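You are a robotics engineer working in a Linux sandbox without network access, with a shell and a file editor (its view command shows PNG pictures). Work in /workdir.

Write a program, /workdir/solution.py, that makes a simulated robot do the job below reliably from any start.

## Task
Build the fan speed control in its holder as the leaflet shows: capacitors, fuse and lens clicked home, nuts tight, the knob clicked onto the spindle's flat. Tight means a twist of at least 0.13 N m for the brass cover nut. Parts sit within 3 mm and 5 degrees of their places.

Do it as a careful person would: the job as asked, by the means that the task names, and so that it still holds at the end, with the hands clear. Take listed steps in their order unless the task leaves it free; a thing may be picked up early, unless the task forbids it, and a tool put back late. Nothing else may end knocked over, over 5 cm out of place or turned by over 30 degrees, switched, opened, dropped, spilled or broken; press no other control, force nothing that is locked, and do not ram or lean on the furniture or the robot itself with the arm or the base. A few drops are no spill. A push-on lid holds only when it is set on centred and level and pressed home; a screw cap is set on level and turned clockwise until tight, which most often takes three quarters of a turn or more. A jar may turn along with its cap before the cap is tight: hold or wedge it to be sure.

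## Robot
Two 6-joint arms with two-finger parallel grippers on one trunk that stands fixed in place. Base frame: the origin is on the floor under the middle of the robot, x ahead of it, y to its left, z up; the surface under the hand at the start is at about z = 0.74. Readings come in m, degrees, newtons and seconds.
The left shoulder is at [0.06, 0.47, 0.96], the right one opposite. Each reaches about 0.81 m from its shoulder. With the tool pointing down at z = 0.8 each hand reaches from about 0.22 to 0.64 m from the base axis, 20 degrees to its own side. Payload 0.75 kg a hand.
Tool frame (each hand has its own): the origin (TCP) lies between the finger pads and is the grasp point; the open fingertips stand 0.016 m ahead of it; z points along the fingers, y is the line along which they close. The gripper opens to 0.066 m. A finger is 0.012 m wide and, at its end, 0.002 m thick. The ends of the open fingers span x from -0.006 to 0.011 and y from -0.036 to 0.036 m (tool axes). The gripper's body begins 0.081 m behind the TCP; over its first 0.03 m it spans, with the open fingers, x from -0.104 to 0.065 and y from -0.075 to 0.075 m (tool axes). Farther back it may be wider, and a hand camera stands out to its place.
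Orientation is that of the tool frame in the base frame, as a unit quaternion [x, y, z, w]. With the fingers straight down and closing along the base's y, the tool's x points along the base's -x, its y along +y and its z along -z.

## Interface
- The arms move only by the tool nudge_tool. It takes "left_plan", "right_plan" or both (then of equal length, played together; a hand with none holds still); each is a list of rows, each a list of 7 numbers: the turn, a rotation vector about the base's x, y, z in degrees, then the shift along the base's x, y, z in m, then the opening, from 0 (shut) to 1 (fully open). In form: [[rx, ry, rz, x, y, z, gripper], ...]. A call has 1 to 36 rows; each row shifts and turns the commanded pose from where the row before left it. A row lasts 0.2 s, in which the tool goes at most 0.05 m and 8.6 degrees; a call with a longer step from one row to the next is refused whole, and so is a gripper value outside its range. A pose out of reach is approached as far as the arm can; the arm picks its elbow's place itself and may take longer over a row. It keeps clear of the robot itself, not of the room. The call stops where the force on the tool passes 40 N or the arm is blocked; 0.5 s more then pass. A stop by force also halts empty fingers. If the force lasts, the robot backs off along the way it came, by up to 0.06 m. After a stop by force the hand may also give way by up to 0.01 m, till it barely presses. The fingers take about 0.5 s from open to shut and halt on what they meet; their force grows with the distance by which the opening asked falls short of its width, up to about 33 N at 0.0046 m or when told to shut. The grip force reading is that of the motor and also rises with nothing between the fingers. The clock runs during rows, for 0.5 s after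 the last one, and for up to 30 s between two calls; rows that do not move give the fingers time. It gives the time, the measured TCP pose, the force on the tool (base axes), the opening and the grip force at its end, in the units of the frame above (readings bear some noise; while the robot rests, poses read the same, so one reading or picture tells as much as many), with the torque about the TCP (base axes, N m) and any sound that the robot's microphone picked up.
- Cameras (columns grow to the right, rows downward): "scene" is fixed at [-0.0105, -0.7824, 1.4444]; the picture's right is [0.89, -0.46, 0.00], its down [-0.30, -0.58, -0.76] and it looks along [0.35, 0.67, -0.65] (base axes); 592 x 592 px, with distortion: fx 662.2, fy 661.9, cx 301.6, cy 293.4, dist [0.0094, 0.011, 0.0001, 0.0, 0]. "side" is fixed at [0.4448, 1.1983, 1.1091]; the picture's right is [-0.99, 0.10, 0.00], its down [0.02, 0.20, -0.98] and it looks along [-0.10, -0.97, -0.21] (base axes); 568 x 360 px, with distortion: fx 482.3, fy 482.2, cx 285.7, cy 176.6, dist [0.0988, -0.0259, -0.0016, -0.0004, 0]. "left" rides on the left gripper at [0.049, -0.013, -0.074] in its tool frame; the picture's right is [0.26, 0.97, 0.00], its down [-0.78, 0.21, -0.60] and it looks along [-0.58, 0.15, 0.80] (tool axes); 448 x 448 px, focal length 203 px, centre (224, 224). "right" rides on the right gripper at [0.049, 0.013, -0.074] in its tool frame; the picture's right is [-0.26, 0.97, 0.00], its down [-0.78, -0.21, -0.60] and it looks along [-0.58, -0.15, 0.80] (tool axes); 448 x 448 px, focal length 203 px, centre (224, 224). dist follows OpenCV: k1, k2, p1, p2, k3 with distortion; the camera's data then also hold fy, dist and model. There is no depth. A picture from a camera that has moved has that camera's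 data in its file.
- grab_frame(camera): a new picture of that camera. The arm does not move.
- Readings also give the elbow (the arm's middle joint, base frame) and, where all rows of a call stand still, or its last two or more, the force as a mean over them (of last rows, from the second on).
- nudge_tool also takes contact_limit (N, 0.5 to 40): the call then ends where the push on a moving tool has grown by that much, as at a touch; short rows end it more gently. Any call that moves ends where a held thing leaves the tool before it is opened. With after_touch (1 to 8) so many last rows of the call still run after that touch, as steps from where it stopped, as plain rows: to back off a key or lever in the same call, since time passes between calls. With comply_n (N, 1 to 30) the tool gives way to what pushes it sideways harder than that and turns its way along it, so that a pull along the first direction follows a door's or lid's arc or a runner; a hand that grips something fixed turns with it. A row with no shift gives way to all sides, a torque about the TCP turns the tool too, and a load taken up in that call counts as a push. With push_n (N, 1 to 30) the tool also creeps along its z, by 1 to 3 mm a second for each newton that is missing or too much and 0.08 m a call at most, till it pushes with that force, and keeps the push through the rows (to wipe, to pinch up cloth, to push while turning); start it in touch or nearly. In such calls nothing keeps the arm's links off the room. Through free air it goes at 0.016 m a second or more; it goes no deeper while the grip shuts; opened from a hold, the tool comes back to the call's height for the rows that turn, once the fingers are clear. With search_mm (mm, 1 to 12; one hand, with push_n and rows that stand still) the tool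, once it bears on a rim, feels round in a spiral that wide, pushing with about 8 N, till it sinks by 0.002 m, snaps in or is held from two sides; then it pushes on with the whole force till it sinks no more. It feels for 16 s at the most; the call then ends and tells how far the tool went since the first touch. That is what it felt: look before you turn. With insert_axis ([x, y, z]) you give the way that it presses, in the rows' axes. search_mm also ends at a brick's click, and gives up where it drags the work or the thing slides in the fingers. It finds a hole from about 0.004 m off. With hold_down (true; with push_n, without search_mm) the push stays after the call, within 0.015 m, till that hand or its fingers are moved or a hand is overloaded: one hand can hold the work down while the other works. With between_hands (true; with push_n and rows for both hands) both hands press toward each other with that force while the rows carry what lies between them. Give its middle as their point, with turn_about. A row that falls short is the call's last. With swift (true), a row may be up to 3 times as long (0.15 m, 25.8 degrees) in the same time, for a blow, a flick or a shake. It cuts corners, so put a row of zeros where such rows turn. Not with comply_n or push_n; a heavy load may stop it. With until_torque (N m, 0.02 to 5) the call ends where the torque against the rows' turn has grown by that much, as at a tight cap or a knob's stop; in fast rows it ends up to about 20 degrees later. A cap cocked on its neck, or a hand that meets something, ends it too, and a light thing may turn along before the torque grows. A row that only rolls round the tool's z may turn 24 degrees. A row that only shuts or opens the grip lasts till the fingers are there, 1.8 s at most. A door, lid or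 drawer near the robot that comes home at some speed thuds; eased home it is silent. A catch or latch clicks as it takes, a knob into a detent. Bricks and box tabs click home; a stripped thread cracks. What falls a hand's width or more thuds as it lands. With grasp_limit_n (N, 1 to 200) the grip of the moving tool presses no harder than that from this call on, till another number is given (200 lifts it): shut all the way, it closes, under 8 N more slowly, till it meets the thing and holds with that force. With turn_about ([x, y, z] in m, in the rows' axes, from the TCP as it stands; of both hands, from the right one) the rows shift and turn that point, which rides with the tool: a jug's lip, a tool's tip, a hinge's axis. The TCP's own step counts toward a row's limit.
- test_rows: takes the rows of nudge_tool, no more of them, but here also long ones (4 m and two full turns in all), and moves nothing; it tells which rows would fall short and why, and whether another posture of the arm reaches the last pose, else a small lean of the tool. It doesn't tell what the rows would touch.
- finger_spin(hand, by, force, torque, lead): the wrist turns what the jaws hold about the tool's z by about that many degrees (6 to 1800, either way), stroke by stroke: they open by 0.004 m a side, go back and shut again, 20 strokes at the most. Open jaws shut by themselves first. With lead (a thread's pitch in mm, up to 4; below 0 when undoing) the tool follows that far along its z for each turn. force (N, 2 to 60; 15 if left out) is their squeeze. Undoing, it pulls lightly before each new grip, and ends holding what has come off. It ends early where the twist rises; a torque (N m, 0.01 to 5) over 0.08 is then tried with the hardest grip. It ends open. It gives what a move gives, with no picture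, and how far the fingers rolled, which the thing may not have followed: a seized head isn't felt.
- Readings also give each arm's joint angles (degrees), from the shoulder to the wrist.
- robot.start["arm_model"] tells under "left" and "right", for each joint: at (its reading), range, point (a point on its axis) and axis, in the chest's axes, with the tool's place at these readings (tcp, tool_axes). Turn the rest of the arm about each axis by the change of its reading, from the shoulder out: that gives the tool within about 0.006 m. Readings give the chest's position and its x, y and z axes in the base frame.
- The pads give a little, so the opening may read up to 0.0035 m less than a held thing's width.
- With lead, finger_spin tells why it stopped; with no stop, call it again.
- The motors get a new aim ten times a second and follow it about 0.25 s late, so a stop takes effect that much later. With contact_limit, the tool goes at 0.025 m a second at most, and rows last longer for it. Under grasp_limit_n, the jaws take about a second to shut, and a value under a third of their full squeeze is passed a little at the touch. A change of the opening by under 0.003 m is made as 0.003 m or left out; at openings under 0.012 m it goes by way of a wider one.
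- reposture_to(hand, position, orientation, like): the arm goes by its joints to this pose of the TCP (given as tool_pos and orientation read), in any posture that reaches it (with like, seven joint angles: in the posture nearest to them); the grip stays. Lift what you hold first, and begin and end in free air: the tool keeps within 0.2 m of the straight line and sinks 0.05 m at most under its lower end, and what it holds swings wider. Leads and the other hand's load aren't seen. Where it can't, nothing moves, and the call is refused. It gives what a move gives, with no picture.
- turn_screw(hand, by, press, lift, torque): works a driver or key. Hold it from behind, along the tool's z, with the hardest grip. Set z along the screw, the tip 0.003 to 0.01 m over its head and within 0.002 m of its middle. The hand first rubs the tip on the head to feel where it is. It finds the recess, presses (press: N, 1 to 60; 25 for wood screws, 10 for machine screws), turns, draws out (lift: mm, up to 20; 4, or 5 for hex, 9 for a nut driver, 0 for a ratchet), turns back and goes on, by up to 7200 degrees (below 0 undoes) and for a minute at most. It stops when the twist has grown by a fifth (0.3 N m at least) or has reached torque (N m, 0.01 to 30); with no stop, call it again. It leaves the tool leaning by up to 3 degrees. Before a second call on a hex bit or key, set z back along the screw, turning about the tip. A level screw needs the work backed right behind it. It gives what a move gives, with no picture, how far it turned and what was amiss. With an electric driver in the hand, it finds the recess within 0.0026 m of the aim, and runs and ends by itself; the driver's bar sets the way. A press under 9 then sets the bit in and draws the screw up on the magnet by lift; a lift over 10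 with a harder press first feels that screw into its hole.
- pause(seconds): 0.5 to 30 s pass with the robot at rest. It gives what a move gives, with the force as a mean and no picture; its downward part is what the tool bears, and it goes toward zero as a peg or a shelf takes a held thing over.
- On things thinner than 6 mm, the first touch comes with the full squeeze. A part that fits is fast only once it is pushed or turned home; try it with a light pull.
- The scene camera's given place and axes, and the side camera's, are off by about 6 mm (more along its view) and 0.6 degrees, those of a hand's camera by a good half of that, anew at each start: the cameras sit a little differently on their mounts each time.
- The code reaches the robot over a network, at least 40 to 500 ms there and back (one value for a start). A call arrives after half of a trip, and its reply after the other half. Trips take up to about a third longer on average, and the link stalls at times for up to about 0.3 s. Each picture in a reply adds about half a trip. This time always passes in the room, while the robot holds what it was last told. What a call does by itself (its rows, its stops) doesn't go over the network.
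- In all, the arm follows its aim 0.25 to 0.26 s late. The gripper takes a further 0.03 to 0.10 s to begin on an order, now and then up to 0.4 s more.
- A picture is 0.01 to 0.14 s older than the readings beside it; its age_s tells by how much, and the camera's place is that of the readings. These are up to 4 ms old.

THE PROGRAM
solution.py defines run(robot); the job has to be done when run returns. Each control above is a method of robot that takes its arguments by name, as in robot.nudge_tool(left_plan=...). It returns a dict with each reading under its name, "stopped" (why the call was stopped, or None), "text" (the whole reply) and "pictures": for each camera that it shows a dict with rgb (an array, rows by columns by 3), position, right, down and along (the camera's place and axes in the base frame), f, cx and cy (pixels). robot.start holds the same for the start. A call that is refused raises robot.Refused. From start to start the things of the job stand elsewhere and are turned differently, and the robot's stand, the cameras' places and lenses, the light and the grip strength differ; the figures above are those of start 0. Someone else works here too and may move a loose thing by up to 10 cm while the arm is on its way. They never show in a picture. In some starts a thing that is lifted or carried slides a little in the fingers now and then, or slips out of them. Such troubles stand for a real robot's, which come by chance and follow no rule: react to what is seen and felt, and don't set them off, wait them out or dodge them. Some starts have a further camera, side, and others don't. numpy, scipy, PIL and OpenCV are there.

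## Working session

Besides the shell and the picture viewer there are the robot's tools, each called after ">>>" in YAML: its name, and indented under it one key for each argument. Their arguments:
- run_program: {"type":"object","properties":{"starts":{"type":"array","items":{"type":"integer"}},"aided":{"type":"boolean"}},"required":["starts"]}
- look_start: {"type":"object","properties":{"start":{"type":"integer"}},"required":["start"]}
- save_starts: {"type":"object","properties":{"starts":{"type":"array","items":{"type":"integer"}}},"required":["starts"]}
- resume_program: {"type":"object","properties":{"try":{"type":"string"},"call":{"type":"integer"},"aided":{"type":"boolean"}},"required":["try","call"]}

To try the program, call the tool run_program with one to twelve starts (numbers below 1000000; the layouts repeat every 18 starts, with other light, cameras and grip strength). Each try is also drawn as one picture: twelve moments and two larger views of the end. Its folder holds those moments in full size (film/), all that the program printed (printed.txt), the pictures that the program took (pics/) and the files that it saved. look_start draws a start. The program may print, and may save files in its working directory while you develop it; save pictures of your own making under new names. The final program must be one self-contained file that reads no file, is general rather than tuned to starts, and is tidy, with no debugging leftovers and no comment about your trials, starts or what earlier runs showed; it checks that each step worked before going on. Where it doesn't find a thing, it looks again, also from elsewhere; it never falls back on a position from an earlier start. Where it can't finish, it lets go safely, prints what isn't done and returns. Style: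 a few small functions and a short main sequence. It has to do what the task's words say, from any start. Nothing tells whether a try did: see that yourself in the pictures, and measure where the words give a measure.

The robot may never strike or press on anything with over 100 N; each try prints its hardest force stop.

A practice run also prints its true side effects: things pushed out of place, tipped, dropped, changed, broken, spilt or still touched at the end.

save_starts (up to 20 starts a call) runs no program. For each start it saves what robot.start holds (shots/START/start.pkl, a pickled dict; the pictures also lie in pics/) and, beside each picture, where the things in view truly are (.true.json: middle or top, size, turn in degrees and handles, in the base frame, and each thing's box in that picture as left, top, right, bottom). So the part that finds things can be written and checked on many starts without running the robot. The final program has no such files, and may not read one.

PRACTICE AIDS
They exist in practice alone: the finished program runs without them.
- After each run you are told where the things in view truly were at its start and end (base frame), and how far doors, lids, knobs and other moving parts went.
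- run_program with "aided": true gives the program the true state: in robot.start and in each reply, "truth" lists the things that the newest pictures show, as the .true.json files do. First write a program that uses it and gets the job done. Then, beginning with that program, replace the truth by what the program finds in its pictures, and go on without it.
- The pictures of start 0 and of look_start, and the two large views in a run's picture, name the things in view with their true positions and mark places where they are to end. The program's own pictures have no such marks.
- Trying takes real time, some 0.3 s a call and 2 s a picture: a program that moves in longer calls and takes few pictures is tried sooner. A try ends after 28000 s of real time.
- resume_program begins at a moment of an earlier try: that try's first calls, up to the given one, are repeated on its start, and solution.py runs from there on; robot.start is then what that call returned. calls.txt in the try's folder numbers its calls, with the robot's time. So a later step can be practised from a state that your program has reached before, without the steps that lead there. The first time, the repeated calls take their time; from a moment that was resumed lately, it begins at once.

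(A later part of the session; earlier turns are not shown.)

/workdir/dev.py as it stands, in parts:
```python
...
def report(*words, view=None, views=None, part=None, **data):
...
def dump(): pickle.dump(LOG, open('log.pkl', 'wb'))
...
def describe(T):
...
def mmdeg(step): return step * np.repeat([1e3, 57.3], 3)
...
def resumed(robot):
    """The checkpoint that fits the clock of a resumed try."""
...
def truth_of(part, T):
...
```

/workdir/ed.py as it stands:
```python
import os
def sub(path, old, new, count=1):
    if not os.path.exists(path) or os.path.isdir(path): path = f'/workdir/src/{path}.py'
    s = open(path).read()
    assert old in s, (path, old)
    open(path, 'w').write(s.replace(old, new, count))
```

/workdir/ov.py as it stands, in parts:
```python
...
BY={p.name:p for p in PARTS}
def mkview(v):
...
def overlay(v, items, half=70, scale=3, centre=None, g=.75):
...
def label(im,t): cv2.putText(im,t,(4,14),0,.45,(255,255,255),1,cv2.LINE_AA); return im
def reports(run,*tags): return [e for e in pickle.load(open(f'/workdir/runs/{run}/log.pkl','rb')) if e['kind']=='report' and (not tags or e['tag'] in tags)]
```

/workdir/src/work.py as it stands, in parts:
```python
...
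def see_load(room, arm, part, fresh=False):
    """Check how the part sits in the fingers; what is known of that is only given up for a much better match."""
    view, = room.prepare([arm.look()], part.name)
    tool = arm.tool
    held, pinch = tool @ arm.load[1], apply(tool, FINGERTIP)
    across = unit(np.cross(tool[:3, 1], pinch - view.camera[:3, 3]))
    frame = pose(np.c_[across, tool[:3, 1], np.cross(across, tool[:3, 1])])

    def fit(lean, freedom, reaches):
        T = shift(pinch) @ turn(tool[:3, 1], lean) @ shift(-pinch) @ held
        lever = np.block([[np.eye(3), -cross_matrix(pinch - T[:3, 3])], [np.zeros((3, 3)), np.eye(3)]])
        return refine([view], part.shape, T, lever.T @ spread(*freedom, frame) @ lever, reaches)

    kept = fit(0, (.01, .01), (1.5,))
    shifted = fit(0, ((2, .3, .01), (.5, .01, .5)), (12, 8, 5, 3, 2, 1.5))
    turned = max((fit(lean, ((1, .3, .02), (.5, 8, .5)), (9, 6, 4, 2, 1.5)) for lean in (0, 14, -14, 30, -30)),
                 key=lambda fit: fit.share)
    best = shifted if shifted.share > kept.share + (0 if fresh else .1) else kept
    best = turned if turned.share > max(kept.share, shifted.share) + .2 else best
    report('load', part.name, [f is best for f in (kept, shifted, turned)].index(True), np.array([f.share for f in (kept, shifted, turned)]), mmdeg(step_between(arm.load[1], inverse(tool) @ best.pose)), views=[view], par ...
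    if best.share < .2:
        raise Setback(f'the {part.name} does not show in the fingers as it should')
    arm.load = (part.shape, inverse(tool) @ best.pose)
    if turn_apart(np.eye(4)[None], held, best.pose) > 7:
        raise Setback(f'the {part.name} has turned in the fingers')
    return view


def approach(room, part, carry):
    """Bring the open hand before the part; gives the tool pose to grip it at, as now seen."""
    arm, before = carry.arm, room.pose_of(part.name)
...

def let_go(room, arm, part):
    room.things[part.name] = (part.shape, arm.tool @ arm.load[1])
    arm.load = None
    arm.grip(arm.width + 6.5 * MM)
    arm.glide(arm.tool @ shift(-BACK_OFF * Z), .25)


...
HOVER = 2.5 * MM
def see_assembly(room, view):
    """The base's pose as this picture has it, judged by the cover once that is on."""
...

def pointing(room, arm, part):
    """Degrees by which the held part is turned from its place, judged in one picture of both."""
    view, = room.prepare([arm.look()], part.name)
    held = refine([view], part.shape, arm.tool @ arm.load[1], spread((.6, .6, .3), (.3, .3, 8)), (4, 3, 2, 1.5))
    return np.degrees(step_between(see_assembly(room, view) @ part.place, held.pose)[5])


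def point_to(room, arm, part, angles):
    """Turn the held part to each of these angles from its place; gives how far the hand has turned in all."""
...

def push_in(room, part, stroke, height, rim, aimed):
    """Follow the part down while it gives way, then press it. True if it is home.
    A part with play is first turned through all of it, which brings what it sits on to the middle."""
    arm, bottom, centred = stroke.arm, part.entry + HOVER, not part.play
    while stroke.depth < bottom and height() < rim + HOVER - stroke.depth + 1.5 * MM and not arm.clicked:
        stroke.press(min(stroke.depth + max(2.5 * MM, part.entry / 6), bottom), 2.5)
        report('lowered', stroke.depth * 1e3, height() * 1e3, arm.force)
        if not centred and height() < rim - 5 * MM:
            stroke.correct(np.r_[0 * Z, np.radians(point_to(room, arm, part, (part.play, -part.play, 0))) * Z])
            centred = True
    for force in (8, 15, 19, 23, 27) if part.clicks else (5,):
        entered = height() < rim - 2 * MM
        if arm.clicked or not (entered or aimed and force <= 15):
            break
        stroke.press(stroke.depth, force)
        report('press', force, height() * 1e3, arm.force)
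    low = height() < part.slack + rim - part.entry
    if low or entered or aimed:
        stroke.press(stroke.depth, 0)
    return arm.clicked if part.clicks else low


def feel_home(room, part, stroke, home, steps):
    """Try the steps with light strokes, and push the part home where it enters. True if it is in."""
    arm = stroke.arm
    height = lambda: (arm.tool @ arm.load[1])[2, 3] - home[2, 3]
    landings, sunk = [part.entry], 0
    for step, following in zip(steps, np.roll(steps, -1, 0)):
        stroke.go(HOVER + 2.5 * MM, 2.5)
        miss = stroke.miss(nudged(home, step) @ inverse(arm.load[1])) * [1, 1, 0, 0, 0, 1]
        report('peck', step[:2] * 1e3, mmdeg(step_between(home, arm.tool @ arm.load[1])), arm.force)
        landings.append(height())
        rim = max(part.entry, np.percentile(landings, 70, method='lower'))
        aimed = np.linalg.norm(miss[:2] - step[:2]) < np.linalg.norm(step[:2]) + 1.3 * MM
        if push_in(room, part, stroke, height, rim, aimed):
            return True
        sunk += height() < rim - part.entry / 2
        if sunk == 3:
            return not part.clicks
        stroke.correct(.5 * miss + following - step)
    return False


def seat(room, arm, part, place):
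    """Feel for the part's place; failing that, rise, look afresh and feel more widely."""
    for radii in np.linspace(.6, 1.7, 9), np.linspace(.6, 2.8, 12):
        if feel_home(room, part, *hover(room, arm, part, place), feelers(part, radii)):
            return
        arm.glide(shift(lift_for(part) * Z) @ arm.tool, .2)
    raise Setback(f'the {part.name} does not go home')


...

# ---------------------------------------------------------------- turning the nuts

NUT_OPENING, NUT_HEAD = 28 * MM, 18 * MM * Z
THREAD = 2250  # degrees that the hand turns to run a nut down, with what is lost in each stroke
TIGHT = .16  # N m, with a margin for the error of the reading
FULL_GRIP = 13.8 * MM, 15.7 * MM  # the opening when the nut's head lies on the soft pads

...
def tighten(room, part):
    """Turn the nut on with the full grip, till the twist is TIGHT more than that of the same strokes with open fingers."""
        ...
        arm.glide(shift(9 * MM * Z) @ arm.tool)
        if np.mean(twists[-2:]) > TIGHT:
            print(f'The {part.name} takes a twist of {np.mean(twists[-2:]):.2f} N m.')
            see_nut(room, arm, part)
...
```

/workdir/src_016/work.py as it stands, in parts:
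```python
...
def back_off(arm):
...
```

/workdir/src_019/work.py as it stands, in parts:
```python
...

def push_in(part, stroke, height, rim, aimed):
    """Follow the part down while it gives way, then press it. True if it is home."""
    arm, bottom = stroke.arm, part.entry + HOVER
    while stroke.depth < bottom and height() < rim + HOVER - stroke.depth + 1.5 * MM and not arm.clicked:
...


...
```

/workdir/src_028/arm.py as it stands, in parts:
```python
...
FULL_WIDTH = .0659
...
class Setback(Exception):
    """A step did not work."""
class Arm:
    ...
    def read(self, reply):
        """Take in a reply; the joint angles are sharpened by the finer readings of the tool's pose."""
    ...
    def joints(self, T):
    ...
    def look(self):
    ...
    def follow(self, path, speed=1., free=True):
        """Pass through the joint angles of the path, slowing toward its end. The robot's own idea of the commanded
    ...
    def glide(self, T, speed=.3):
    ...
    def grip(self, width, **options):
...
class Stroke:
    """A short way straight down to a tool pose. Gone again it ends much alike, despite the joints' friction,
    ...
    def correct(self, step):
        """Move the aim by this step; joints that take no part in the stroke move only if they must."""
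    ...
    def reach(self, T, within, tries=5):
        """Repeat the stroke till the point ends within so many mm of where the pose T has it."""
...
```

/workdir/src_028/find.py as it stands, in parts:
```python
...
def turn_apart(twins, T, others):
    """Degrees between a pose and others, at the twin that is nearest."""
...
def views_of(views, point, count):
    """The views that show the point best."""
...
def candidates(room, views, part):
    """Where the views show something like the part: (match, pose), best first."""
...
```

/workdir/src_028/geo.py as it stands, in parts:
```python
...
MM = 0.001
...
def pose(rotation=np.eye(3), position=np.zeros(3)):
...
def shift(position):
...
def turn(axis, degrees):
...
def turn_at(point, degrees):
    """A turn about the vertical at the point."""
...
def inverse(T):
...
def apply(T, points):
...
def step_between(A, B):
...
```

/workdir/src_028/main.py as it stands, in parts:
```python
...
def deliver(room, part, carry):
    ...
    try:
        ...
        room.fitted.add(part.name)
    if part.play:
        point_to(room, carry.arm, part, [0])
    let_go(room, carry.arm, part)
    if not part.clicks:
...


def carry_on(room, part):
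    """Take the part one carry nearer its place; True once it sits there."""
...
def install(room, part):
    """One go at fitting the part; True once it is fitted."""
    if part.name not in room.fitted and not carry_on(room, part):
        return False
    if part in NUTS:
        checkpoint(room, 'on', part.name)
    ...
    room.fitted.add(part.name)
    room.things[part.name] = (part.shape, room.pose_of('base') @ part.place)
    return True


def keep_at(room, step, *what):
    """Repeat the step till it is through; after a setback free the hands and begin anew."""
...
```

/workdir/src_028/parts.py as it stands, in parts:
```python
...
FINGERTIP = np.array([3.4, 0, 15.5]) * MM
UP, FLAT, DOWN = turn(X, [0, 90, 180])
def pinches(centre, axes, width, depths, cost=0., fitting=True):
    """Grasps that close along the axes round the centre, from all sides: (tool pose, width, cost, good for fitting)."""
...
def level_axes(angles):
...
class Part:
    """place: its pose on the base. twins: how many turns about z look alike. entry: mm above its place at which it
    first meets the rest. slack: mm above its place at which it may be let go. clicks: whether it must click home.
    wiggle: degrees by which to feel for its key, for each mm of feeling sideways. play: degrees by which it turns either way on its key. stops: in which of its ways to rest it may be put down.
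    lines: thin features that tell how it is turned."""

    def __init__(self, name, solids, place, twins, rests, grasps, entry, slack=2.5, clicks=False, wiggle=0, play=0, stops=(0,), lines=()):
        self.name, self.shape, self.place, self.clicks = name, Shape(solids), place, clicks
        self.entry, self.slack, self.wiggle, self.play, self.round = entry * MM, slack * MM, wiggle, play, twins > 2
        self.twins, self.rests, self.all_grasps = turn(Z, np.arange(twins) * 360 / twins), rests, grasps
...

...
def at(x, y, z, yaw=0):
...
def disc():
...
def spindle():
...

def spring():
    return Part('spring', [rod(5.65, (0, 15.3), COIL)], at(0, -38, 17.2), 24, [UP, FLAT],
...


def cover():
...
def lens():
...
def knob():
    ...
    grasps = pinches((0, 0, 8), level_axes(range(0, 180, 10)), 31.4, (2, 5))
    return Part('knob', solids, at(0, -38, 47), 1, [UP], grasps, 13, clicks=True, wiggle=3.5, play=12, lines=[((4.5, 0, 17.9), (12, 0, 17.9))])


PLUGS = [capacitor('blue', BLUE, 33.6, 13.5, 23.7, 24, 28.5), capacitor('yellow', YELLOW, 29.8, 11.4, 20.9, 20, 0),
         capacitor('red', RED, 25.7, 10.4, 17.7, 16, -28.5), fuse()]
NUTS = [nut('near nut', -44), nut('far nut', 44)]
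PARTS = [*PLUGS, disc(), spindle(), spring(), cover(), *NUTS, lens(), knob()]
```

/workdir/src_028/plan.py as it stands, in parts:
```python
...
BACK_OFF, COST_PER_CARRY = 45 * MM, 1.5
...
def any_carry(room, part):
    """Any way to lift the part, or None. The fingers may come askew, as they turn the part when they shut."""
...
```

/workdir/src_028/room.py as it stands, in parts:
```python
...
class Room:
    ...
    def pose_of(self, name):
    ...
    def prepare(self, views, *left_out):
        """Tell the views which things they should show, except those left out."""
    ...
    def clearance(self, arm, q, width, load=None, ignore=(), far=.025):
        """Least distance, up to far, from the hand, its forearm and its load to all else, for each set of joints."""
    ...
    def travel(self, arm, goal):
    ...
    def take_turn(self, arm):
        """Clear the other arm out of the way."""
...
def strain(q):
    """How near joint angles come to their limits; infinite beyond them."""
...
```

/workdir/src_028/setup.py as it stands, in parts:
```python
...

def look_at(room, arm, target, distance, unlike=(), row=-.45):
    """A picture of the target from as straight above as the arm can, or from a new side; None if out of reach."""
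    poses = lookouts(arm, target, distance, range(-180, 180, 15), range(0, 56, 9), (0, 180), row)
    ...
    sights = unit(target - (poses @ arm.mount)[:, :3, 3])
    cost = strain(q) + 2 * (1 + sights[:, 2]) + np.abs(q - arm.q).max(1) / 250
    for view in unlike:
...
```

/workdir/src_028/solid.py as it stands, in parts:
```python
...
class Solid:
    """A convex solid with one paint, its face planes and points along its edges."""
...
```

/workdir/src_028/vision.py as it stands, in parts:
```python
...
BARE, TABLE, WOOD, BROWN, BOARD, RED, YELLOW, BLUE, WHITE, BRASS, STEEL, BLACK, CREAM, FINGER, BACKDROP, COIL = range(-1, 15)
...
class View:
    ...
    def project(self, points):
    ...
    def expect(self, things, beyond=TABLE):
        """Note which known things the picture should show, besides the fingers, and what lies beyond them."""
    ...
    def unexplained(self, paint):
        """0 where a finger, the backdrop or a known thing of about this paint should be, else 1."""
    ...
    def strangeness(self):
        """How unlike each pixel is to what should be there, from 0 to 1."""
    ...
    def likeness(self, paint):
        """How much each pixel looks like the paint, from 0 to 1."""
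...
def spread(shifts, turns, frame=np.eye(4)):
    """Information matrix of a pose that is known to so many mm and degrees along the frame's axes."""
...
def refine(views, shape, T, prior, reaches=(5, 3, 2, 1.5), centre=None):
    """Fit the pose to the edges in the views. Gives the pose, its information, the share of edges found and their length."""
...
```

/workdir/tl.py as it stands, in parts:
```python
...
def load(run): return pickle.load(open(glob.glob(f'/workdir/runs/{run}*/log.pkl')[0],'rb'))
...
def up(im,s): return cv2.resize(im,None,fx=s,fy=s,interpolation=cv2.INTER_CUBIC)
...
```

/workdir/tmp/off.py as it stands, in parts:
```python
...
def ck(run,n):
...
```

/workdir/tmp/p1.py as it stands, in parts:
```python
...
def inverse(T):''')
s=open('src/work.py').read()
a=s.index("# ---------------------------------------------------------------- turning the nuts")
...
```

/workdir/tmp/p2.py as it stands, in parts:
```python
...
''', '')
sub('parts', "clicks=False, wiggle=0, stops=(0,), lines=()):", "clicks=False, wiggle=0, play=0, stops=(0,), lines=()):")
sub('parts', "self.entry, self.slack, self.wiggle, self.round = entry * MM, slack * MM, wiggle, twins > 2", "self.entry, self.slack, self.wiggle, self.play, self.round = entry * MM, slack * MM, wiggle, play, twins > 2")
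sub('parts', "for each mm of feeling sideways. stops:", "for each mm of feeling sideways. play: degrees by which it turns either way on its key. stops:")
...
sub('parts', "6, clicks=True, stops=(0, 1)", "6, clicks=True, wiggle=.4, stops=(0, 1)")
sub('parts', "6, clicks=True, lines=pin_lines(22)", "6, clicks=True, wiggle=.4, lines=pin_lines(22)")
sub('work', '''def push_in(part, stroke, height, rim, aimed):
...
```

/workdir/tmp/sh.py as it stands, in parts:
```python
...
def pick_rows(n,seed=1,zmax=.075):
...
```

```bash
cd /workdir; cat > tmp/e1.py <<'EOF'
from ed import sub
sub('parts', " play: degrees by which it turns either way on its key. stops: in which of its ways to rest it may be put down.\n    lines: thin", "\n    stops: in which of its ways to rest it may be put down. lines: thin")
sub('parts', "wiggle=0, play=0, stops", "wiggle=0, stops")
sub('parts', "self.entry, self.slack, self.wiggle, self.play, self.round = entry * MM, slack * MM, wiggle, play, twins > 2", "self.entry, self.slack, self.wiggle, self.round = entry * MM, slack * MM, wiggle, twins > 2")
sub('parts', "clicks=True, wiggle=3.5, play=12, lines", "clicks=True, lines")
sub('parts', '''def spring():''', '''def spindle_top():
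    """The end of the spindle that has the flat, and stands out of the cover."""
    arc = [3 * axis[:2] for axis in level_axes(np.linspace(-113.6, 113.6, 13))]
    return Part('spindle', [Solid([(*point, z) for point in arc for z in (46.8, 58.5)], STEEL, .6)], at(0, -38, 1.3), 1, [UP],
                pinches((0, 0, 54), level_axes(range(70, 111, 10)), 6, (4,)), 0)


def spring():''')
sub('parts', "PARTS = [*PLUGS, disc(), spindle(), spring(), cover(), *NUTS, lens(), knob()]", "SPINDLE_TOP, KNOB = spindle_top(), knob()\nPARTS = [*PLUGS, disc(), spindle(), spring(), cover(), *NUTS, lens(), KNOB]")
s = open('src/work.py').read()
a, b = s.index('def pointing('), s.index('def push_in(')
s = s[:a] + s[b:]
open('src/work.py', 'w').write(s)
sub('work', '''then press it. True if it is home.
    A part with play is first turned through all of it, which brings what it sits on to the middle."""
    arm, bottom, centred = stroke.arm, part.entry + HOVER, not part.play''', '''then press it. True if it is home."""
    arm, bottom = stroke.arm, part.entry + HOVER''')
sub('work', '''        if not centred and height() < rim - 5 * MM:
            stroke.correct(np.r_[0 * Z, np.radians(point_to(room, arm, part, (part.play, -part.play, 0))) * Z])
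            centred = True
''', '')
sub('work', "def push_in(room, part, stroke", "def push_in(part, stroke")
sub('work', "push_in(room, part, stroke, height", "push_in(part, stroke, height")
sub('work', "def feel_home(room, part, stroke", "def feel_home(part, stroke")
sub('work', "feel_home(room, part, *hover", "feel_home(part, *hover")
sub('work', '''    arm.load = (part.shape, inverse(tool) @ best.pose)
    if turn_apart(np.eye(4)[None], held, best.pose) > 7:
        raise Setback(f'the {part.name} has turned in the fingers')
''', '''    arm.load = (part.shape, inverse(tool) @ best.pose)
    if turn_apart(np.eye(4)[None], held, best.pose) > 7:
        raise Setback(f'the {part.name} has turned in the fingers')
    if part.pointed:
        pointing = refine([view], part.shape, best.pose, spread((.6, .6, .3), (.3, .3, 8)), (4, 3, 2, 1.5))
        arm.load = (part.shape, arm.load[1] @ turn(Z, np.degrees(step_between(best.pose, pointing.pose)[5])))
        report('pointing', np.degrees(step_between(best.pose, pointing.pose)[5]), np.degrees(np.arctan2(*pointing.pose[1::-1, 0])), truth_of(part, best.pose), truth_of(PARTS[5], best.pose))
''')
sub('work', '''def let_go(room, arm, part):
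    room.things[part.name] = (part.shape, arm.tool @ arm.load[1])
    arm.load = None
    arm.grip(arm.width + 6.5 * MM)
    arm.glide(arm.tool @ shift(-BACK_OFF * Z), .25)
''', '''def back_off(room, arm, part):
    """Open as wide as there is room for, so as not to drag the part, and draw back."""
    way = arm.joints(arm.tool @ shift(np.outer([0, -.3, -1], BACK_OFF * Z)))
    arm.grip(next((width for width in arm.width + np.array([20, 13]) * MM
                   if room.clearance(arm, way, width, ignore=[part.name]).min() > 3 * MM), arm.width + 6.5 * MM))
    arm.glide(arm.tool @ shift(-BACK_OFF * Z), .25)


def let_go(room, arm, part):
    room.things[part.name] = (part.shape, arm.tool @ arm.load[1])
    arm.load = None
    back_off(room, arm, part)
''')
sub('work', '''# ---------------------------------------------------------------- turning the nuts
''', '''# ---------------------------------------------------------------- turning the spindle and the knob

def see_turn(view, part, home):
    """The fit of the part near its place in a close picture. Steel mirrors the cover, so colours tell nothing."""
    view.rgb, view.maps[STEEL], view.maps[CREAM] = 6 * view.rgb, *np.full((2, *view.rgb.shape[:2]), 255, np.uint8)
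    best = lambda guesses, *how: max((refine([view], part.shape, T, *how) for T in guesses), key=lambda fit: fit.share)
    rough = best(shift(np.array(list(product((-2, 0, 2), (-2, 0, 2), [0]))) * MM) @ home, spread((2, 2, 1), (.3, .3, 3)), (7, 4, 2))
    return best(rough.pose @ turn(Z, [-24, -12, 0, 12, 24]), spread((1.5, 1.5, 1), (1, 1, 15)), (4, 3, 2, 1.5, 1.5))


def turned_by(room, part):
    """Degrees by which the part is turned from its place, judged from three slanting views of the flat's side."""
    home, angles = room.pose_of('base') @ part.place, []
    middle = apply(home, part.shape.middle)
    for arm, heading in product(sorted(room.arms, key=lambda arm: np.linalg.norm(middle - arm.shoulder)), (55, 40, 25, 70)):
        arm.opening, wish = FULL_WIDTH, apply(home @ turn(Z, -arm.sign * heading), np.array([7., 0, -8])) - home[:3, 3]
        view = look_at(room, arm, middle, .044 + 1.5 * part.shape.high[1], row=-.7, wish=wish)
        fit = view and see_turn(room.prepare([view], part.name)[0], part, home)
        if fit and fit.share > .5:
            angles.append(np.degrees(step_between(home, fit.pose)[5]))
        if fit: report('turn', part.name, arm.side, describe(view.camera), fit.share, mmdeg(step_between(home, fit.pose)), truth_of(part, home), views=[view], part=part, T=fit.pose)
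        if len(angles) == 3:
            return np.median(angles)
    raise Setback(f'the {part.name} does not show in its place')


def square_up(room, part):
    """Turn the part on its axis till it points the right way."""
    for _ in range(5):
        off = turned_by(room, part)
        if abs(off) < 2.3:
            return
        carry = any_carry(room, part)
        if not carry:
            break
        arm, arm.opening = carry.arm, carry.opening
        room.take_turn(arm)
        room.travel(arm, arm.joints(carry.pick @ shift(-BACK_OFF * Z)))
        seen = see_assembly(room, arm.look()) @ inverse(room.pose_of('base'))
        Stroke(arm, seen @ carry.pick, FINGERTIP).reach(seen @ carry.pick, (.8, .8, 1.5))
        arm.grip(0)
        report('square', part.name, off, describe(carry.pick), arm.width * 1e3)
        turns = turn_at((seen @ room.pose_of(part.name))[:3, 3], np.linspace(0, -np.clip(off, -25, 25), 6)[1:])
        arm.follow(arm.joints(turns @ arm.tool), .4, free=False)
        back_off(room, arm, part)
    raise Setback(f'the {part.name} does not point the right way')


# ---------------------------------------------------------------- turning the nuts
''')
sub('work', "FULL_GRIP = 13.8 * MM, 15.7 * MM", "FULL_GRIP = 12.4 * MM, 15.7 * MM")
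sub('work', '''        if np.mean(twists[-2:]) > TIGHT:
            print(f'The {part.name} takes a twist of {np.mean(twists[-2:]):.2f} N m.')''', '''        borne = max(np.mean(twists[-2:]), np.mean(twists[-6:]) * (len(twists) > 9))
        if borne > (TIGHT if len(twists) < 10 else JUST_TIGHT):
            print(f'The {part.name} takes a twist of {borne:.2f} N m.')''')
sub('work', "TIGHT = .16  # N m, with a margin for the error of the reading", "TIGHT, JUST_TIGHT = .16, .14  # N m, with a margin for the error of few readings, and of many")
sub('main', '''    if part.play:
        point_to(room, carry.arm, part, [0])
''', '')
sub('main', '''    if part.name not in room.fitted and not carry_on(room, part):
        return False
''', '''    if part is KNOB and part.name not in room.fitted:
        square_up(room, SPINDLE_TOP)
    if part.name not in room.fitted and not carry_on(room, part):
        return False
''')
sub('main', '''    room.things[part.name] = (part.shape, room.pose_of('base') @ part.place)
    return True''', '''    room.things[part.name] = (part.shape, room.pose_of('base') @ part.place)
    if part is KNOB:
        square_up(room, KNOB)
    return True''')
sub('setup', '''unlike=(), row=-.45):
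    """A picture of the target from as straight above as the arm can, or from a new side; None if out of reach."""''', '''unlike=(), row=-.45, wish=-2 * Z):
    """A picture of the target, or None if it is out of reach. The line of sight differs from those of the unlike
    views, and is near the wish: the nearer, the longer that is."""''')
sub('setup', "cost = strain(q) + 2 * (1 + sights[:, 2]) + ", "cost = strain(q) - sights @ wish + ")
EOF
./py tmp/e1.py; cat > x_flat.py <<'EOF'

def run(robot):
    room, tag = resumed(robot)
    try:
        room.fitted.add('far nut'); room.things['far nut'] = (NUTS[1].shape, room.pose_of('base') @ NUTS[1].place @ shift(5 * MM * Z))
        real = turned_by
        fake = [12]
        globals()['turned_by'] = lambda room, part: real(room, part) + (fake.pop() if fake else 0)
        keep_at(room, install, KNOB)
        fake = [-8]
        square_up(room, KNOB)
        keep_at(room, withdraw)
    except Exception: traceback.print_exc(file=__import__('sys').stdout)
    dump()
    print(' ' * 2500)
EOF
./mk dev.py x_flat.py; cat tmp/off.py; cat > tmp/sk.py <<'EOF'
from ov import *
exec(open('tmp/sh.py').read().split("def model")[0].split("from ov import *")[1])
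exec("def pick_rows"+open('tmp/sh.py').read().split("def pick_rows")[1].split("if __name__")[0])
sel=[r for r in pick_rows(200,2) if (105<r['az']%360<152 or 205<r['az']%360<255)]
E=[]
for r in sel:
    v=mkview(r['v']); v.expect([(BY['cover'].shape,r['B'])]); home=r['B']@SPINDLE_TOP.place
    f=see_turn(v,SPINDLE_TOP,home); by=np.degrees(np.arctan2(r['B'][1,0],r['B'][0,0]))
    e=np.degrees(step_between(home,f.pose)[5])+by-r['yaw']-90; E.append(e)
    print(r['run'],f"az{r['az']%360:.0f} el{r['el']:.0f} z{r['z']*1e3:.0f} truth {r['yaw']+90} err {e:.1f} share {f.share:.2f}")
print(np.median(np.abs(E)),np.mean(E),np.std(E))
EOF
time ./py tmp/sk.py
```

```text
2180 solution.py
import sys, types
src=open('/workdir/solution.py').read()
exec(src)
from tl import grid, gam, up
BY={p.name:p for p in PARTS}
def ck(run,n):
    return restore(types.SimpleNamespace(start={}), f'/workdir/runs/{run}/ck{n}.pkl')[0]
def topview(room, fn='/workdir/tmp/a.png', extra=(), c=(.5,0), half=.3, px=900):
    g=np.linspace(half,-half,px); P=np.dstack([*np.meshgrid(g+c[0],g+c[1],indexing='ij'),np.full((px,px),.74)]).reshape(-1,3)
    eye=np.r_[c,30.]
    d,p=cast([t for n,t in room.things.items() if n not in ('wall',)]+list(extra),eye,unit(P-eye))
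    pal=np.array([(90,130,90),(200,160,100),(90,60,50),(30,120,60),(220,30,30),(230,200,30),(30,60,220),(250,250,250),(190,150,50),(150,150,160),(20,20,20),(240,230,190),(70,70,70),(200,200,200),(0,0,0)],np.uint8)
    cv2.imwrite(fn,pal[p].reshape(px,px,3)[...,::-1])
019_start1 az134 el32 z47 truth 0.0 err -1.9 share 0.83
019_start1 az134 el29 z48 truth -1.0 err -1.4 share 0.82
019_start1 az138 el32 z50 truth 0.0 err -2.0 share 0.84
019_start1 az138 el33 z51 truth 1.0 err -1.6 share 0.82
019_start11 az249 el56 z43 truth 3.0 err -0.4 share 0.69
019_start11 az249 el56 z48 truth 3.0 err -0.4 share 0.75
019_start11 az247 el56 z44 truth 3.0 err -3.4 share 0.72
019_start11 az247 el56 z43 truth 3.0 err -0.5 share 0.70
019_start17 az212 el61 z44 truth -4.0 err -0.1 share 0.79
019_start17 az217 el58 z47 truth -5.0 err -1.2 share 0.80
019_start2 az145 el47 z42 truth 5.0 err -1.8 share 0.75
019_start2 az143 el44 z40 truth 4.0 err -1.2 share 0.72
021_start2 az147 el43 z44 truth 5.0 err -1.5 share 0.73
021_start2 az148 el47 z45 truth 4.0 err -0.8 share 0.74
027_start2 az145 el44 z42 truth 4.0 err -0.6 share 0.74
027_start2 az146 el45 z40 truth 4.0 err -0.9 share 0.78
027_start2 az123 el33 z49 truth 3.0 err -0.7 share 0.78
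027_start2 az124 el34 z50 truth 2.0 err -0.7 share 0.79
028_start40 az111 el45 z60 truth -14.0 err -0.6 share 0.77
028_start40 az111 el46 z60 truth -15.0 err -0.2 share 0.77
028_start45 az150 el47 z39 truth 1.0 err -0.3 share 0.71
028_start45 az148 el46 z37 truth 1.0 err -2.2 share 0.83
028_start45 az124 el35 z44 truth 0.0 err -1.4 share 0.75
028_start45 az124 el36 z44 truth 0.0 err -0.8 share 0.76
028_start48 az244 el57 z50 truth -5.0 err -1.3 share 0.70
028_start49 az245 el37 z64 truth -2.0 err 1.2 share 0.76
028_start49 az228 el55 z67 truth -2.0 err -0.9 share 0.74
028_start49 az216 el58 z53 truth 3.0 err 28.8 share 0.69
028_start52 az228 el62 z44 truth -3.0 err 0.2 share 0.77
028_start52 az226 el60 z43 truth -3.0 err 0.5 share 0.78
028_start52 az255 el61 z59 truth -4.0 err -2.6 share 0.72
0.9371396697958829 -0.03186254756751935 5.334078824140944
real	0m15.314s
user	0m12.162s
sys	0m0.445s
```

```bash
cd /workdir; cat > tmp/e2.py <<'EOF'
from ed import sub
sub('work', '''        if len(angles) == 3:
            return np.median(angles)
    raise Setback(f'the {part.name} does not show in its place')
''', '''        if len(angles) > 2 and np.sort(np.abs(angles - np.median(angles)))[2] < 2.5:
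            break
    if not angles:
        raise Setback(f'the {part.name} does not show in its place')
    return np.median(angles)
''')
sub('work', "judged from three slanting views of the flat's side.", "judged in slanting views till three of them agree.")
EOF
./py tmp/e2.py; ./mk dev.py x_flat.py; python - <<'EOF'
import pickle,numpy as np
rows=pickle.load(open('/workdir/tmp/sg.pkl','rb'))
print({r['run']:round(float(np.degrees(np.arctan2(r['B'][1,0],r['B'][0,0]))),2) for r in rows})
EOF
```

```text
2182 solution.py
{'019_start1': 0.44, '019_start10': -0.42, '019_start11': 0.08, '019_start14': -1.49, '019_start17': -1.1, '019_start2': 0.66, '019_start5': -1.27, '019_start6': 1.21, '021_start2': 0.66, '027_start2': 0.66, '028_start36': 0.24, '028_start39': 0.44, '028_start40': 0.33, '028_start44': -0.48, '028_start45': 0.15, '028_start46': -0.41, '028_start48': -0.09, '028_start49': 0.9, '028_start51': 0.78, '028_start52': 0.22}
```

>>> resume_program:
  try: "019_start2"
  call: 1028
  aided: true

```text
start 2: the program ran to its end; ended at 3137 s after 124 calls; force stops 0; side effects: none; picture: runs/031_start2/film.png
truly, at the start (base frame, m): white contact disc middle [0.401, -0.059, 0.744], turned -154.0 degrees; wiper spindle middle [0.398, -0.123, 0.769], turned 37.0 degrees; pressure spring middle [0.503, -0.377, 0.748], turned 73.0 degrees; cream cover middle [0.516, 0.289, 0.763], turned -93.0 degrees; red film capacitor middle [0.374, 0.15, 0.745], turned -137.0 degrees; yellow film capacitor middle [0.436, -0.388, 0.746], turned 21.0 degrees; blue film capacitor middle [0.356, -0.34, 0.747], turned 91.0 degrees; porcelain fuse carrier middle [0.5, -0.14, 0.758], turned -153.0 degrees; brass cover nut middle [0.425, 0.01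, 0.749], turned 41.0 degrees; brass cover nut middle [0.58, -0.123, 0.749], turned -22.0 degrees; red lamp lens middle [0.404, -0.236, 0.747], turned -100.0 degrees; black pointer knob middle [0.571, -0.377, 0.749], turned 36.0 degrees; speed control base middle [0.515, 0.03, 0.779], turned -90.0 degrees; speed control parts board middle [0.49, -0.235, 0.751], turned -90.0 degrees; speed control leaflet middle [0.671, 0.03, 0.887], turned -90.0 degrees
truly, at the end (base frame, m): wiper spindle middle [0.523, -0.008, 0.791], turned -90.0 degrees; cream cover middle [0.515, 0.031, 0.783], turned -90.0 degrees; brass cover nut middle [0.56, 0.038, 0.815], turned -99.0 degrees; brass cover nut middle [0.472, 0.038, 0.81], turned 174.0 degrees; red lamp lens middle [0.404, -0.236, 0.747], turned -100.0 degrees; black pointer knob middle [0.516, -0.008, 0.818], turned -90.0 degrees; speed control parts board middle [0.489, -0.235, 0.751], turned -90.0 degrees
truly, parts that move: light switch rocker turns from -7 (shut) to 7 (open) degrees: 7 at the start, 7 to 7 on the way, 7 at the end
```

```bash
cd /workdir; ./w 031_start2 0 9999 200; cat > tmp/sl.py <<'EOF'
from ov import *
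tiles=[]
for e in reports(sys.argv[1],'turn'):
    part=KNOB if e['part']=='knob' else SPINDLE_TOP
    v=mkview(e['views'][0])
    tiles.append(label(overlay(v,[(part.shape,e['T'])],half=74,scale=1.5) if 0 else cv2.resize(overlay(v,[(part.shape,e['T'])],half=75 if part is KNOB else 45,scale=3),(222,222),interpolation=cv2.INTER_AREA),f"{e['t']:.0f} {e['words'][5][5]:.1f}"))
tiles=tiles[:30]
while len(tiles)%6: tiles.append(0*tiles[0])
cv2.imwrite('tmp/a.png',np.vstack([np.hstack(tiles[k:k+6]) for k in range(0,len(tiles),6)])[...,::-1])
EOF
./py tmp/sl.py 031_start2
```

```text
resumed /workdir/runs/027_start2/ck1028.pkl
 2828 turn spindle right h51 t80 top 0.78 [ 1.29 1.14 0.36 0.13 -0.52 3.87] ([0.522, -0.007, 0.791], -86.0, 0)
 2831 turn spindle right h51 t81 top 0.76 [ 0.74 1.14 0.12 0.49 -0.47 4.4 ] ([0.522, -0.007, 0.791], -86.0, 0)
 2833 turn spindle right h51 t81 top 0.77 [ 1.07 0.98 0.43 0.04 -0.67 3.98] ([0.522, -0.007, 0.791], -86.0, 0)
 2861 square spindle 15.98 h11 t38 top 4.8
 2874 turn spindle right h50 t82 top 0.76 [ 1.42 2.18 0.84 1.5 -0.5 -19.86] ([0.522, -0.009, 0.791], -103.0, 0)
 2876 turn spindle right h51 t80 top 0.77 [ 0.05 0.28 0.93 -0.1 0.07 -11.3 ] ([0.522, -0.009, 0.791], -103.0, 0)
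 2878 turn spindle right h51 t80 top 0.76 [ 0.06 0.32 0.75 -0.18 0.09 -11.44] ([0.522, -0.009, 0.791], -103.0, 0)
 2881 turn spindle right h51 t81 top 0.76 [ 1.11 2.34 -0.11 0.58 0.35 -42.7 ] ([0.522, -0.009, 0.791], -103.0, 0)
 2892 turn spindle left h-51 t81 low 0.78 [ 1.36 -0.79 -0.35 -0.92 -0.79 -13.71] ([0.522, -0.009, 0.791], -103.0, 0)
 2920 square spindle -13.7 h11 t38 top 4.8
 2934 turn spindle right h51 t81 top 0.74 [ 1.44 0.99 0.25 -0.3 -0.61 -0.74] ([0.522, -0.007, 0.791], -90.0, 0)
 2936 turn spindle right h51 t80 top 0.76 [ 1.22 0.41 0.72 -0.34 -0.69 -2.91] ([0.522, -0.007, 0.791], -90.0, 0)
 2938 turn spindle right h52 t81 top 0.74 [ 2.19 2.02 -0.46 0.35 -1.19 -0.5 ] ([0.522, -0.007, 0.791], -90.0, 0)
 2956 inspect knob 3 0.63 0.6
 2956 carry knob right 31.4 h140 t23 top h11 t23 top True
 2962 approach knob 0.7 [-0.24 -0.27 -0.39 0. -0.01 -0.63]
 2979 gripped 30.3 31.4
 2981 load knob 1 [0.56 0.69 0.79] [-0.19 -0.38 -0.1 -0.36 0. 0.27]
 2981 pointing -1.45 126.35 ([0.572, -0.377, 0.786], 36.0, 1) ([0.522, -0.007, 0.791], -90.0, 0)
 2999 load knob 1 [0.43 0.63 0.65] [-0.44 0.28 -0.24 -0.1 -0. 0.16]
 2999 pointing -1.05 -0.51 ([0.515, -0.005, 0.848], -92.0, 1) ([0.522, -0.007, 0.791], -90.0, 0)
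 3007 load knob 0 [0.64 0.65 0.67] [ 0. -0. -0. -0. -0. -0.]
 3007 pointing -0.43 -0.03 ([0.516, -0.007, 0.829], -91.0, 0) ([0.522, -0.007, 0.791], -90.0, 0)
 3013 peck [0. 0.] [-0.8 -2.23 5.55 -0.71 -0.11 -0.45] [-3.5 -3.8 2.6]
 3015 lowered 7.5 5.47 [-1.2 -2. 3.6]
 3017 lowered 10.0 5.06 [1.1 0.4 3.9]
 3019 lowered 12.5 4.85 [3.7 6.4 8.7]
 3022 press 8 4.91 [-6. -7.2 11.6]
 3024 SOUND ['heard: snap']
 3024 press 15 3.84 [ 0.2 1.9 17.9]
 3037 turn knob right h51 t81 top 0.75 [ 1.39 0.72 2.06 -0.91 0.75 1.28] ([0.515, -0.008, 0.818], -91.0, 0)
 3040 turn knob right h37 t81 top 0.75 [ 2.08 1.38 1.64 -0.07 0.31 0.29] ([0.515, -0.008, 0.818], -91.0, 0)
 3042 turn knob right h37 t81 top 0.75 [ 2.01 0.8 2.01 -0.33 0.47 -0.11] ([0.515, -0.008, 0.818], -91.0, 0)
 3046 turn knob right h52 t81 top 0.75 [ 1.79 0.98 1.48 -0.92 -0.1 0.01] ([0.515, -0.008, 0.818], -91.0, 0)
 3049 turn knob right h37 t81 top 0.75 [ 1.94 0.72 1.63 -0.99 0.22 -0.4 ] ([0.515, -0.008, 0.818], -91.0, 0)
 3051 turn knob right h36 t80 top 0.76 [ 1.84 0.27 2.21 -1.05 0.43 0.25] ([0.515, -0.008, 0.818], -91.0, 0)
 3069 square knob -7.99 h81 t38 top 30.3
 3084 turn knob right h51 t82 top 0.75 [ 1.95 0.99 1.59 -1.16 0.12 7.84] ([0.516, -0.008, 0.818], -83.0, 0)
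 3087 turn knob right h36 t80 top 0.75 [ 2.14 1.08 1.9 -0.72 0.36 8.59] ([0.516, -0.008, 0.818], -83.0, 0)
 3089 turn knob right h36 t81 top 0.79 [ 2.21 1.07 1.38 -0.7 0.4 7.94] ([0.516, -0.008, 0.818], -83.0, 0)
 3110 square knob 7.94 h81 t38 top 30.3
 3124 turn knob right h52 t81 top 0.78 [ 1.77 1.68 2.04 -0.45 0.67 1.35] ([0.516, -0.008, 0.818], -90.0, 0)
 3127 turn knob right h37 t80 top 0.74 [ 1.97 1.04 1.97 -1.16 0.13 1.02] ([0.516, -0.008, 0.818], -90.0, 0)
 3130 turn knob right h36 t80 top 0.75 [ 2.1 0.94 1.87 -0.94 0.61 1.51] ([0.516, -0.008, 0.818], -90.0, 0)
 
```

View /workdir/tmp/a.png

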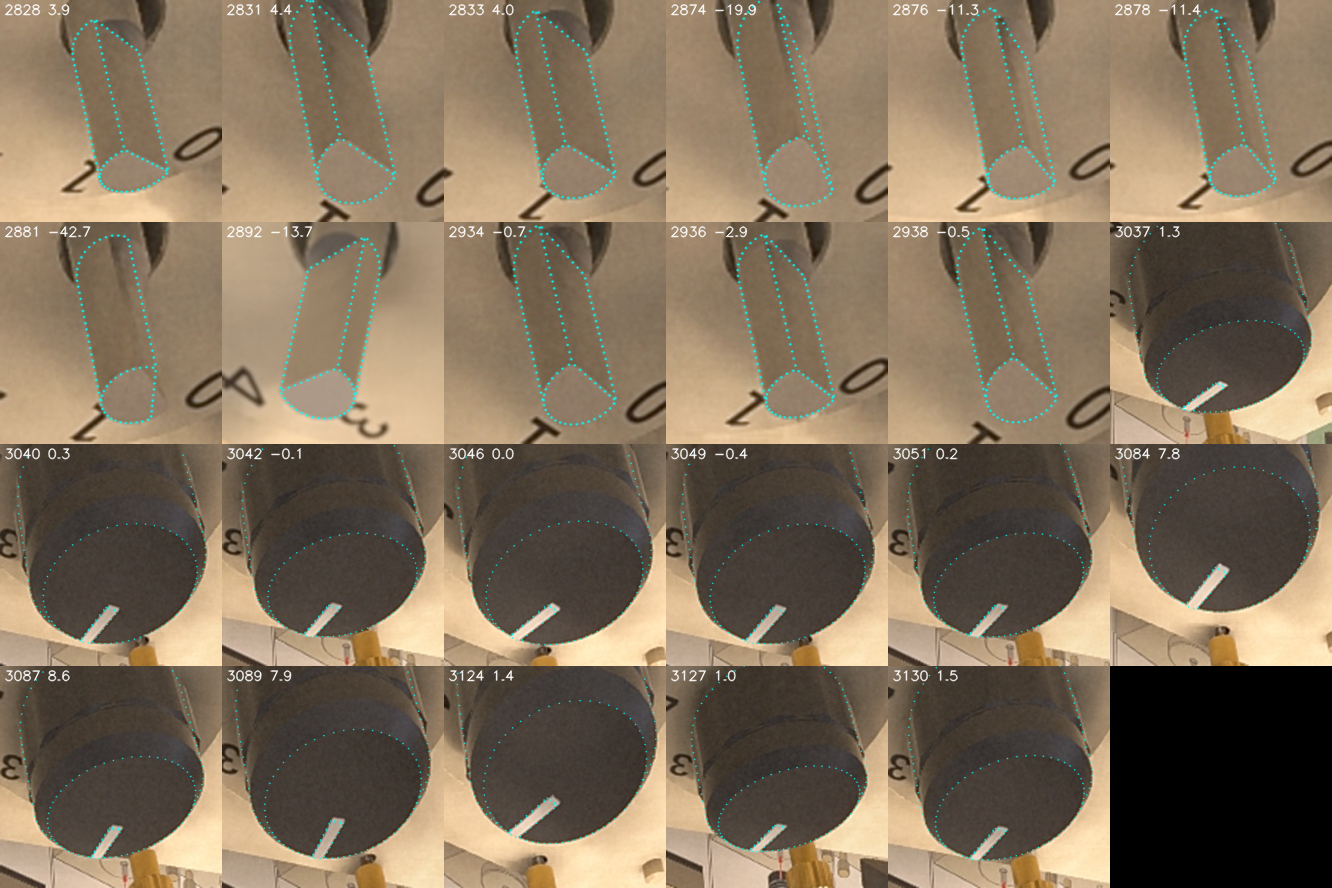

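```bash
cd /workdir; cat > tmp/e3.py <<'EOF'
from ed import sub
sub('work', "for arm, heading in product(sorted(room.arms, key=lambda arm: np.linalg.norm(middle - arm.shoulder)), (55, 40, 25, 70)):", "for headings, arm, k in product(((45, 30), (55, 15)), room.arms, (0, 1)):")
sub('work', "turn(Z, -arm.sign * heading), np.array([7., 0, -8]))", "turn(Z, -arm.sign * headings[k]), np.array([20., 0, -24]))")
EOF
./py tmp/e3.py; ./w 028_start37 0 9999 170 | grep -E "find|spindle|SETBACK|CK" | tail -40
```

```text
 181 find cover [(0.75, 0.48)]
 181 find contact disc [(0.79, 0.6)]
 181 find knob [(0.67, 0.67)]
 181 find blue capacitor [(0.67, 0.83)]
 181 find yellow capacitor [(0.73, 1.07)]
 181 find red capacitor [(0.63, 0.92)]
 181 find fuse [(0.63, 0.73)]
 181 find near nut [(0.55, 0.77), (0.67, 0.66)]
 181 find far nut [(0.56, 0.77)]
 181 find spindle [(0.37, 0.45)]
 181 find lens [(0.64, 0.71)]
 181 find spring [(0.36, 1.0)]
 181 CK 78 known
 416 CK 145 done blue capacitor
 614 CK 208 done yellow capacitor
 805 CK 271 done red capacitor
 999 CK 333 done fuse
 1085 CK 366 done contact disc
 1106 inspect spindle 3 0.22 0.3
 1120 find spindle [(0.34, 0.5)]
 1146 inspect spindle 3 0.21 0.25
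 1209 find spindle []
Setback: the spindle is not to be seen.
 1209 SETBACK the spindle is not to be seen
 1209 CK 421 setback
 1270 find spindle []
Setback: the spindle is not to be seen.
 1270 SETBACK the spindle is not to be seen
 1270 CK 455 setback
 1334 find spindle []
Setback: the spindle is not to be seen.
 1334 SETBACK the spindle is not to be seen
 1334 CK 489 setback
 1399 find spindle []
Setback: the spindle is not to be seen.
 1399 SETBACK the spindle is not to be seen
ABORT ('SETBACK', 5)
```

```bash
cd /workdir; cat > tmp/s1.py <<'EOF'
from ov import *
tiles=[]
for e in reports('028_start37','inspect'):
    if e['part']!='spindle': continue
    for v in e['views']:
        tiles.append(overlay(v,[(BY['spindle'].shape,e['T'])],half=110,scale=2))
        tr=v['truth']; tr=tr['things'] if isinstance(tr,dict) else tr
        print([(t['centre'],t['yaw'],t['tilt']) for t in tr if 'spindle' in t['name']], apply(e['T'],BY['spindle'].shape.middle), e['T'][:3,2], e['things']['spindle'][:3,3],e['things']['spindle'][:3,2])
cv2.imwrite('tmp/a.png',np.vstack([np.hstack(tiles[k:k+3]) for k in range(0,len(tiles),3)])[...,::-1])
EOF
./py tmp/s1.py
```

```text
[([0.545, -0.19, 0.781], 72.0, 0)] [0.6803 0.2297 0.7691] [0.0025 0.0048 1.    ] [0.6585 0.2387 0.7487] [ 0.046  -0.9928 -0.1104]
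[([0.545, -0.19, 0.781], 72.0, 0)] [0.6803 0.2297 0.7691] [0.0025 0.0048 1.    ] [0.6585 0.2387 0.7487] [ 0.046  -0.9928 -0.1104]
[([0.545, -0.19, 0.781], 72.0, 0)] [0.6803 0.2297 0.7691] [0.0025 0.0048 1.    ] [0.6585 0.2387 0.7487] [ 0.046  -0.9928 -0.1104]
[([0.545, -0.19, 0.781], 72.0, 0)] [0.679  0.1694 0.7701] [-0.0125  0.0015  0.9999] [0.6777 0.2434 0.7501] [ 0.024  -0.9951 -0.0956]
[([0.545, -0.19, 0.781], 72.0, 0)] [0.679  0.1694 0.7701] [-0.0125  0.0015  0.9999] [0.6777 0.2434 0.7501] [ 0.024  -0.9951 -0.0956]
[([0.545, -0.19, 0.781], 72.0, 0)] [0.679  0.1694 0.7701] [-0.0125  0.0015  0.9999] [0.6777 0.2434 0.7501] [ 0.024  -0.9951 -0.0956]
```

View /workdir/tmp/a.png

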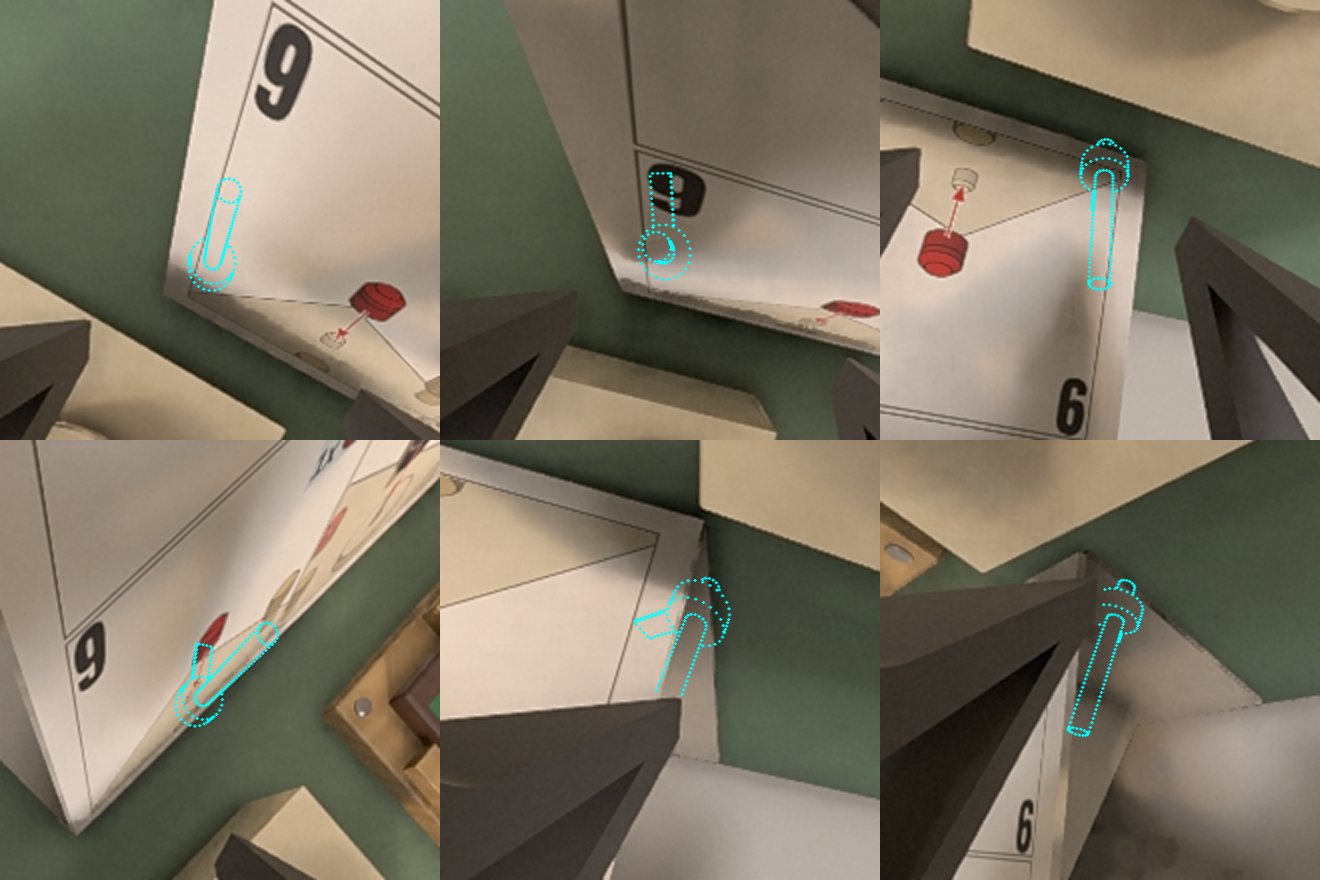

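```bash
cd /workdir; cat > tmp/s2.py <<'EOF'
exec(open('/workdir/tmp/off.py').read())
from ov import mkview, overlay, reports, label
room=ck('028_start37',78)
print({n:np.round(T[:3,3],3) for n,(s,T) in room.things.items()})
vs=[e for e in reports('028_start37','survey')]
views=[mkview(e) for e in vs]
tr=[t for e in vs for t in (e['truth']['things'] if isinstance(e['truth'],dict) else e['truth'])]
print({t['name']:t['centre'] for t in tr})
part=BY['spindle']; del room.things['spindle']
p=np.array([.545,-.19,.765])
c=candidates(room,views,part)
for m,T in c: print(m,apply(T,part.shape.middle),T[:3,2])
tiles=[];t2=[];t3=[]
for v in views_of(views,p,5):
    u=np.int32(v.project(p)).clip(45,403)
    crop=lambda im: up(im[u[1]-45:u[1]+45,u[0]-45:u[0]+45],3)
    tiles.append(crop(np.uint8(v.rgb)))
    t2.append(crop(np.uint8(255*np.dstack([v.likeness(BLACK),v.likeness(STEEL),v.likeness(BRASS)]))))
    t3.append(crop(np.uint8(255*np.dstack([v.unexplained(BLACK),v.strangeness(),0*v.strangeness()]))))
cv2.imwrite('tmp/a.png',np.vstack([np.hstack(t) for t in (tiles,t2,t3)])[...,::-1])
EOF
./mk dev.py; ./py tmp/s2.py
```

```text
2167 solution.py
{'stand': array([0., 0., 0.]), 'base': array([0.563, 0.029, 0.76 ]), 'leaflet': array([0.74 , 0.031, 0.74 ]), 'wall': array([0.74 , 0.031, 0.74 ]), 'table': array([0.  , 0.  , 0.74]), 'tray': array([ 0.538, -0.235,  0.752]), 'cover': array([0.58 , 0.269, 0.739]), 'contact disc': array([0.437, 0.239, 0.74 ]), 'knob': array([ 0.462, -0.013,  0.74 ]), 'blue capacitor': array([ 0.417, -0.257,  0.747]), 'yellow capacitor': array([0.436, 0.073, 0.746]), 'red capacitor': array([ 0.426, -0.307,  0.746]), 'fuse': array([ 0.432, -0.206,  0.747]), 'near nut': array([ 0.644, -0.346,  0.749]), 'far nut': array([ 0.625, -0.225,  0.748]), 'spindle': array([0.658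, 0.239, 0.749]), 'lens': array([ 0.679, -0.303,  0.74 ]), 'spring': array([0.663, 0.147, 0.745])}
{'white contact disc': [0.439, 0.241, 0.744], 'wiper spindle': [0.545, -0.19, 0.781], 'pressure spring': [0.624, -0.107, 0.746], 'cream cover': [0.582, 0.271, 0.763], 'red film capacitor': [0.433, -0.307, 0.745], 'yellow film capacitor': [0.444, 0.071, 0.746], 'blue film capacitor': [0.417, -0.264, 0.747], 'porcelain fuse carrier': [0.437, -0.212, 0.746], 'brass cover nut': [0.637, -0.219, 0.749], 'red lamp lens': [0.682, -0.303, 0.747], 'black pointer knob': [0.463, -0.011, 0.749], 'speed control base': [0.565, 0.03, 0.779], 'speed control parts board': [0.54, -0.235, 0.751], 'speed control leaflet': [0.721, 0.03, 0.887], 'light switch rocker': [0.786, -0.45, 1.193]}
0.4942292052379461 [0.6792 0.2134 0.7452] [ 0.091  -0.9904 -0.1045]
0.43891105858834945 [ 0.6866 -0.1743  0.7692] [0. 0. 1.]
0.1944799327453765 [ 0.5422 -0.19    0.7809] [0. 0. 1.]
```

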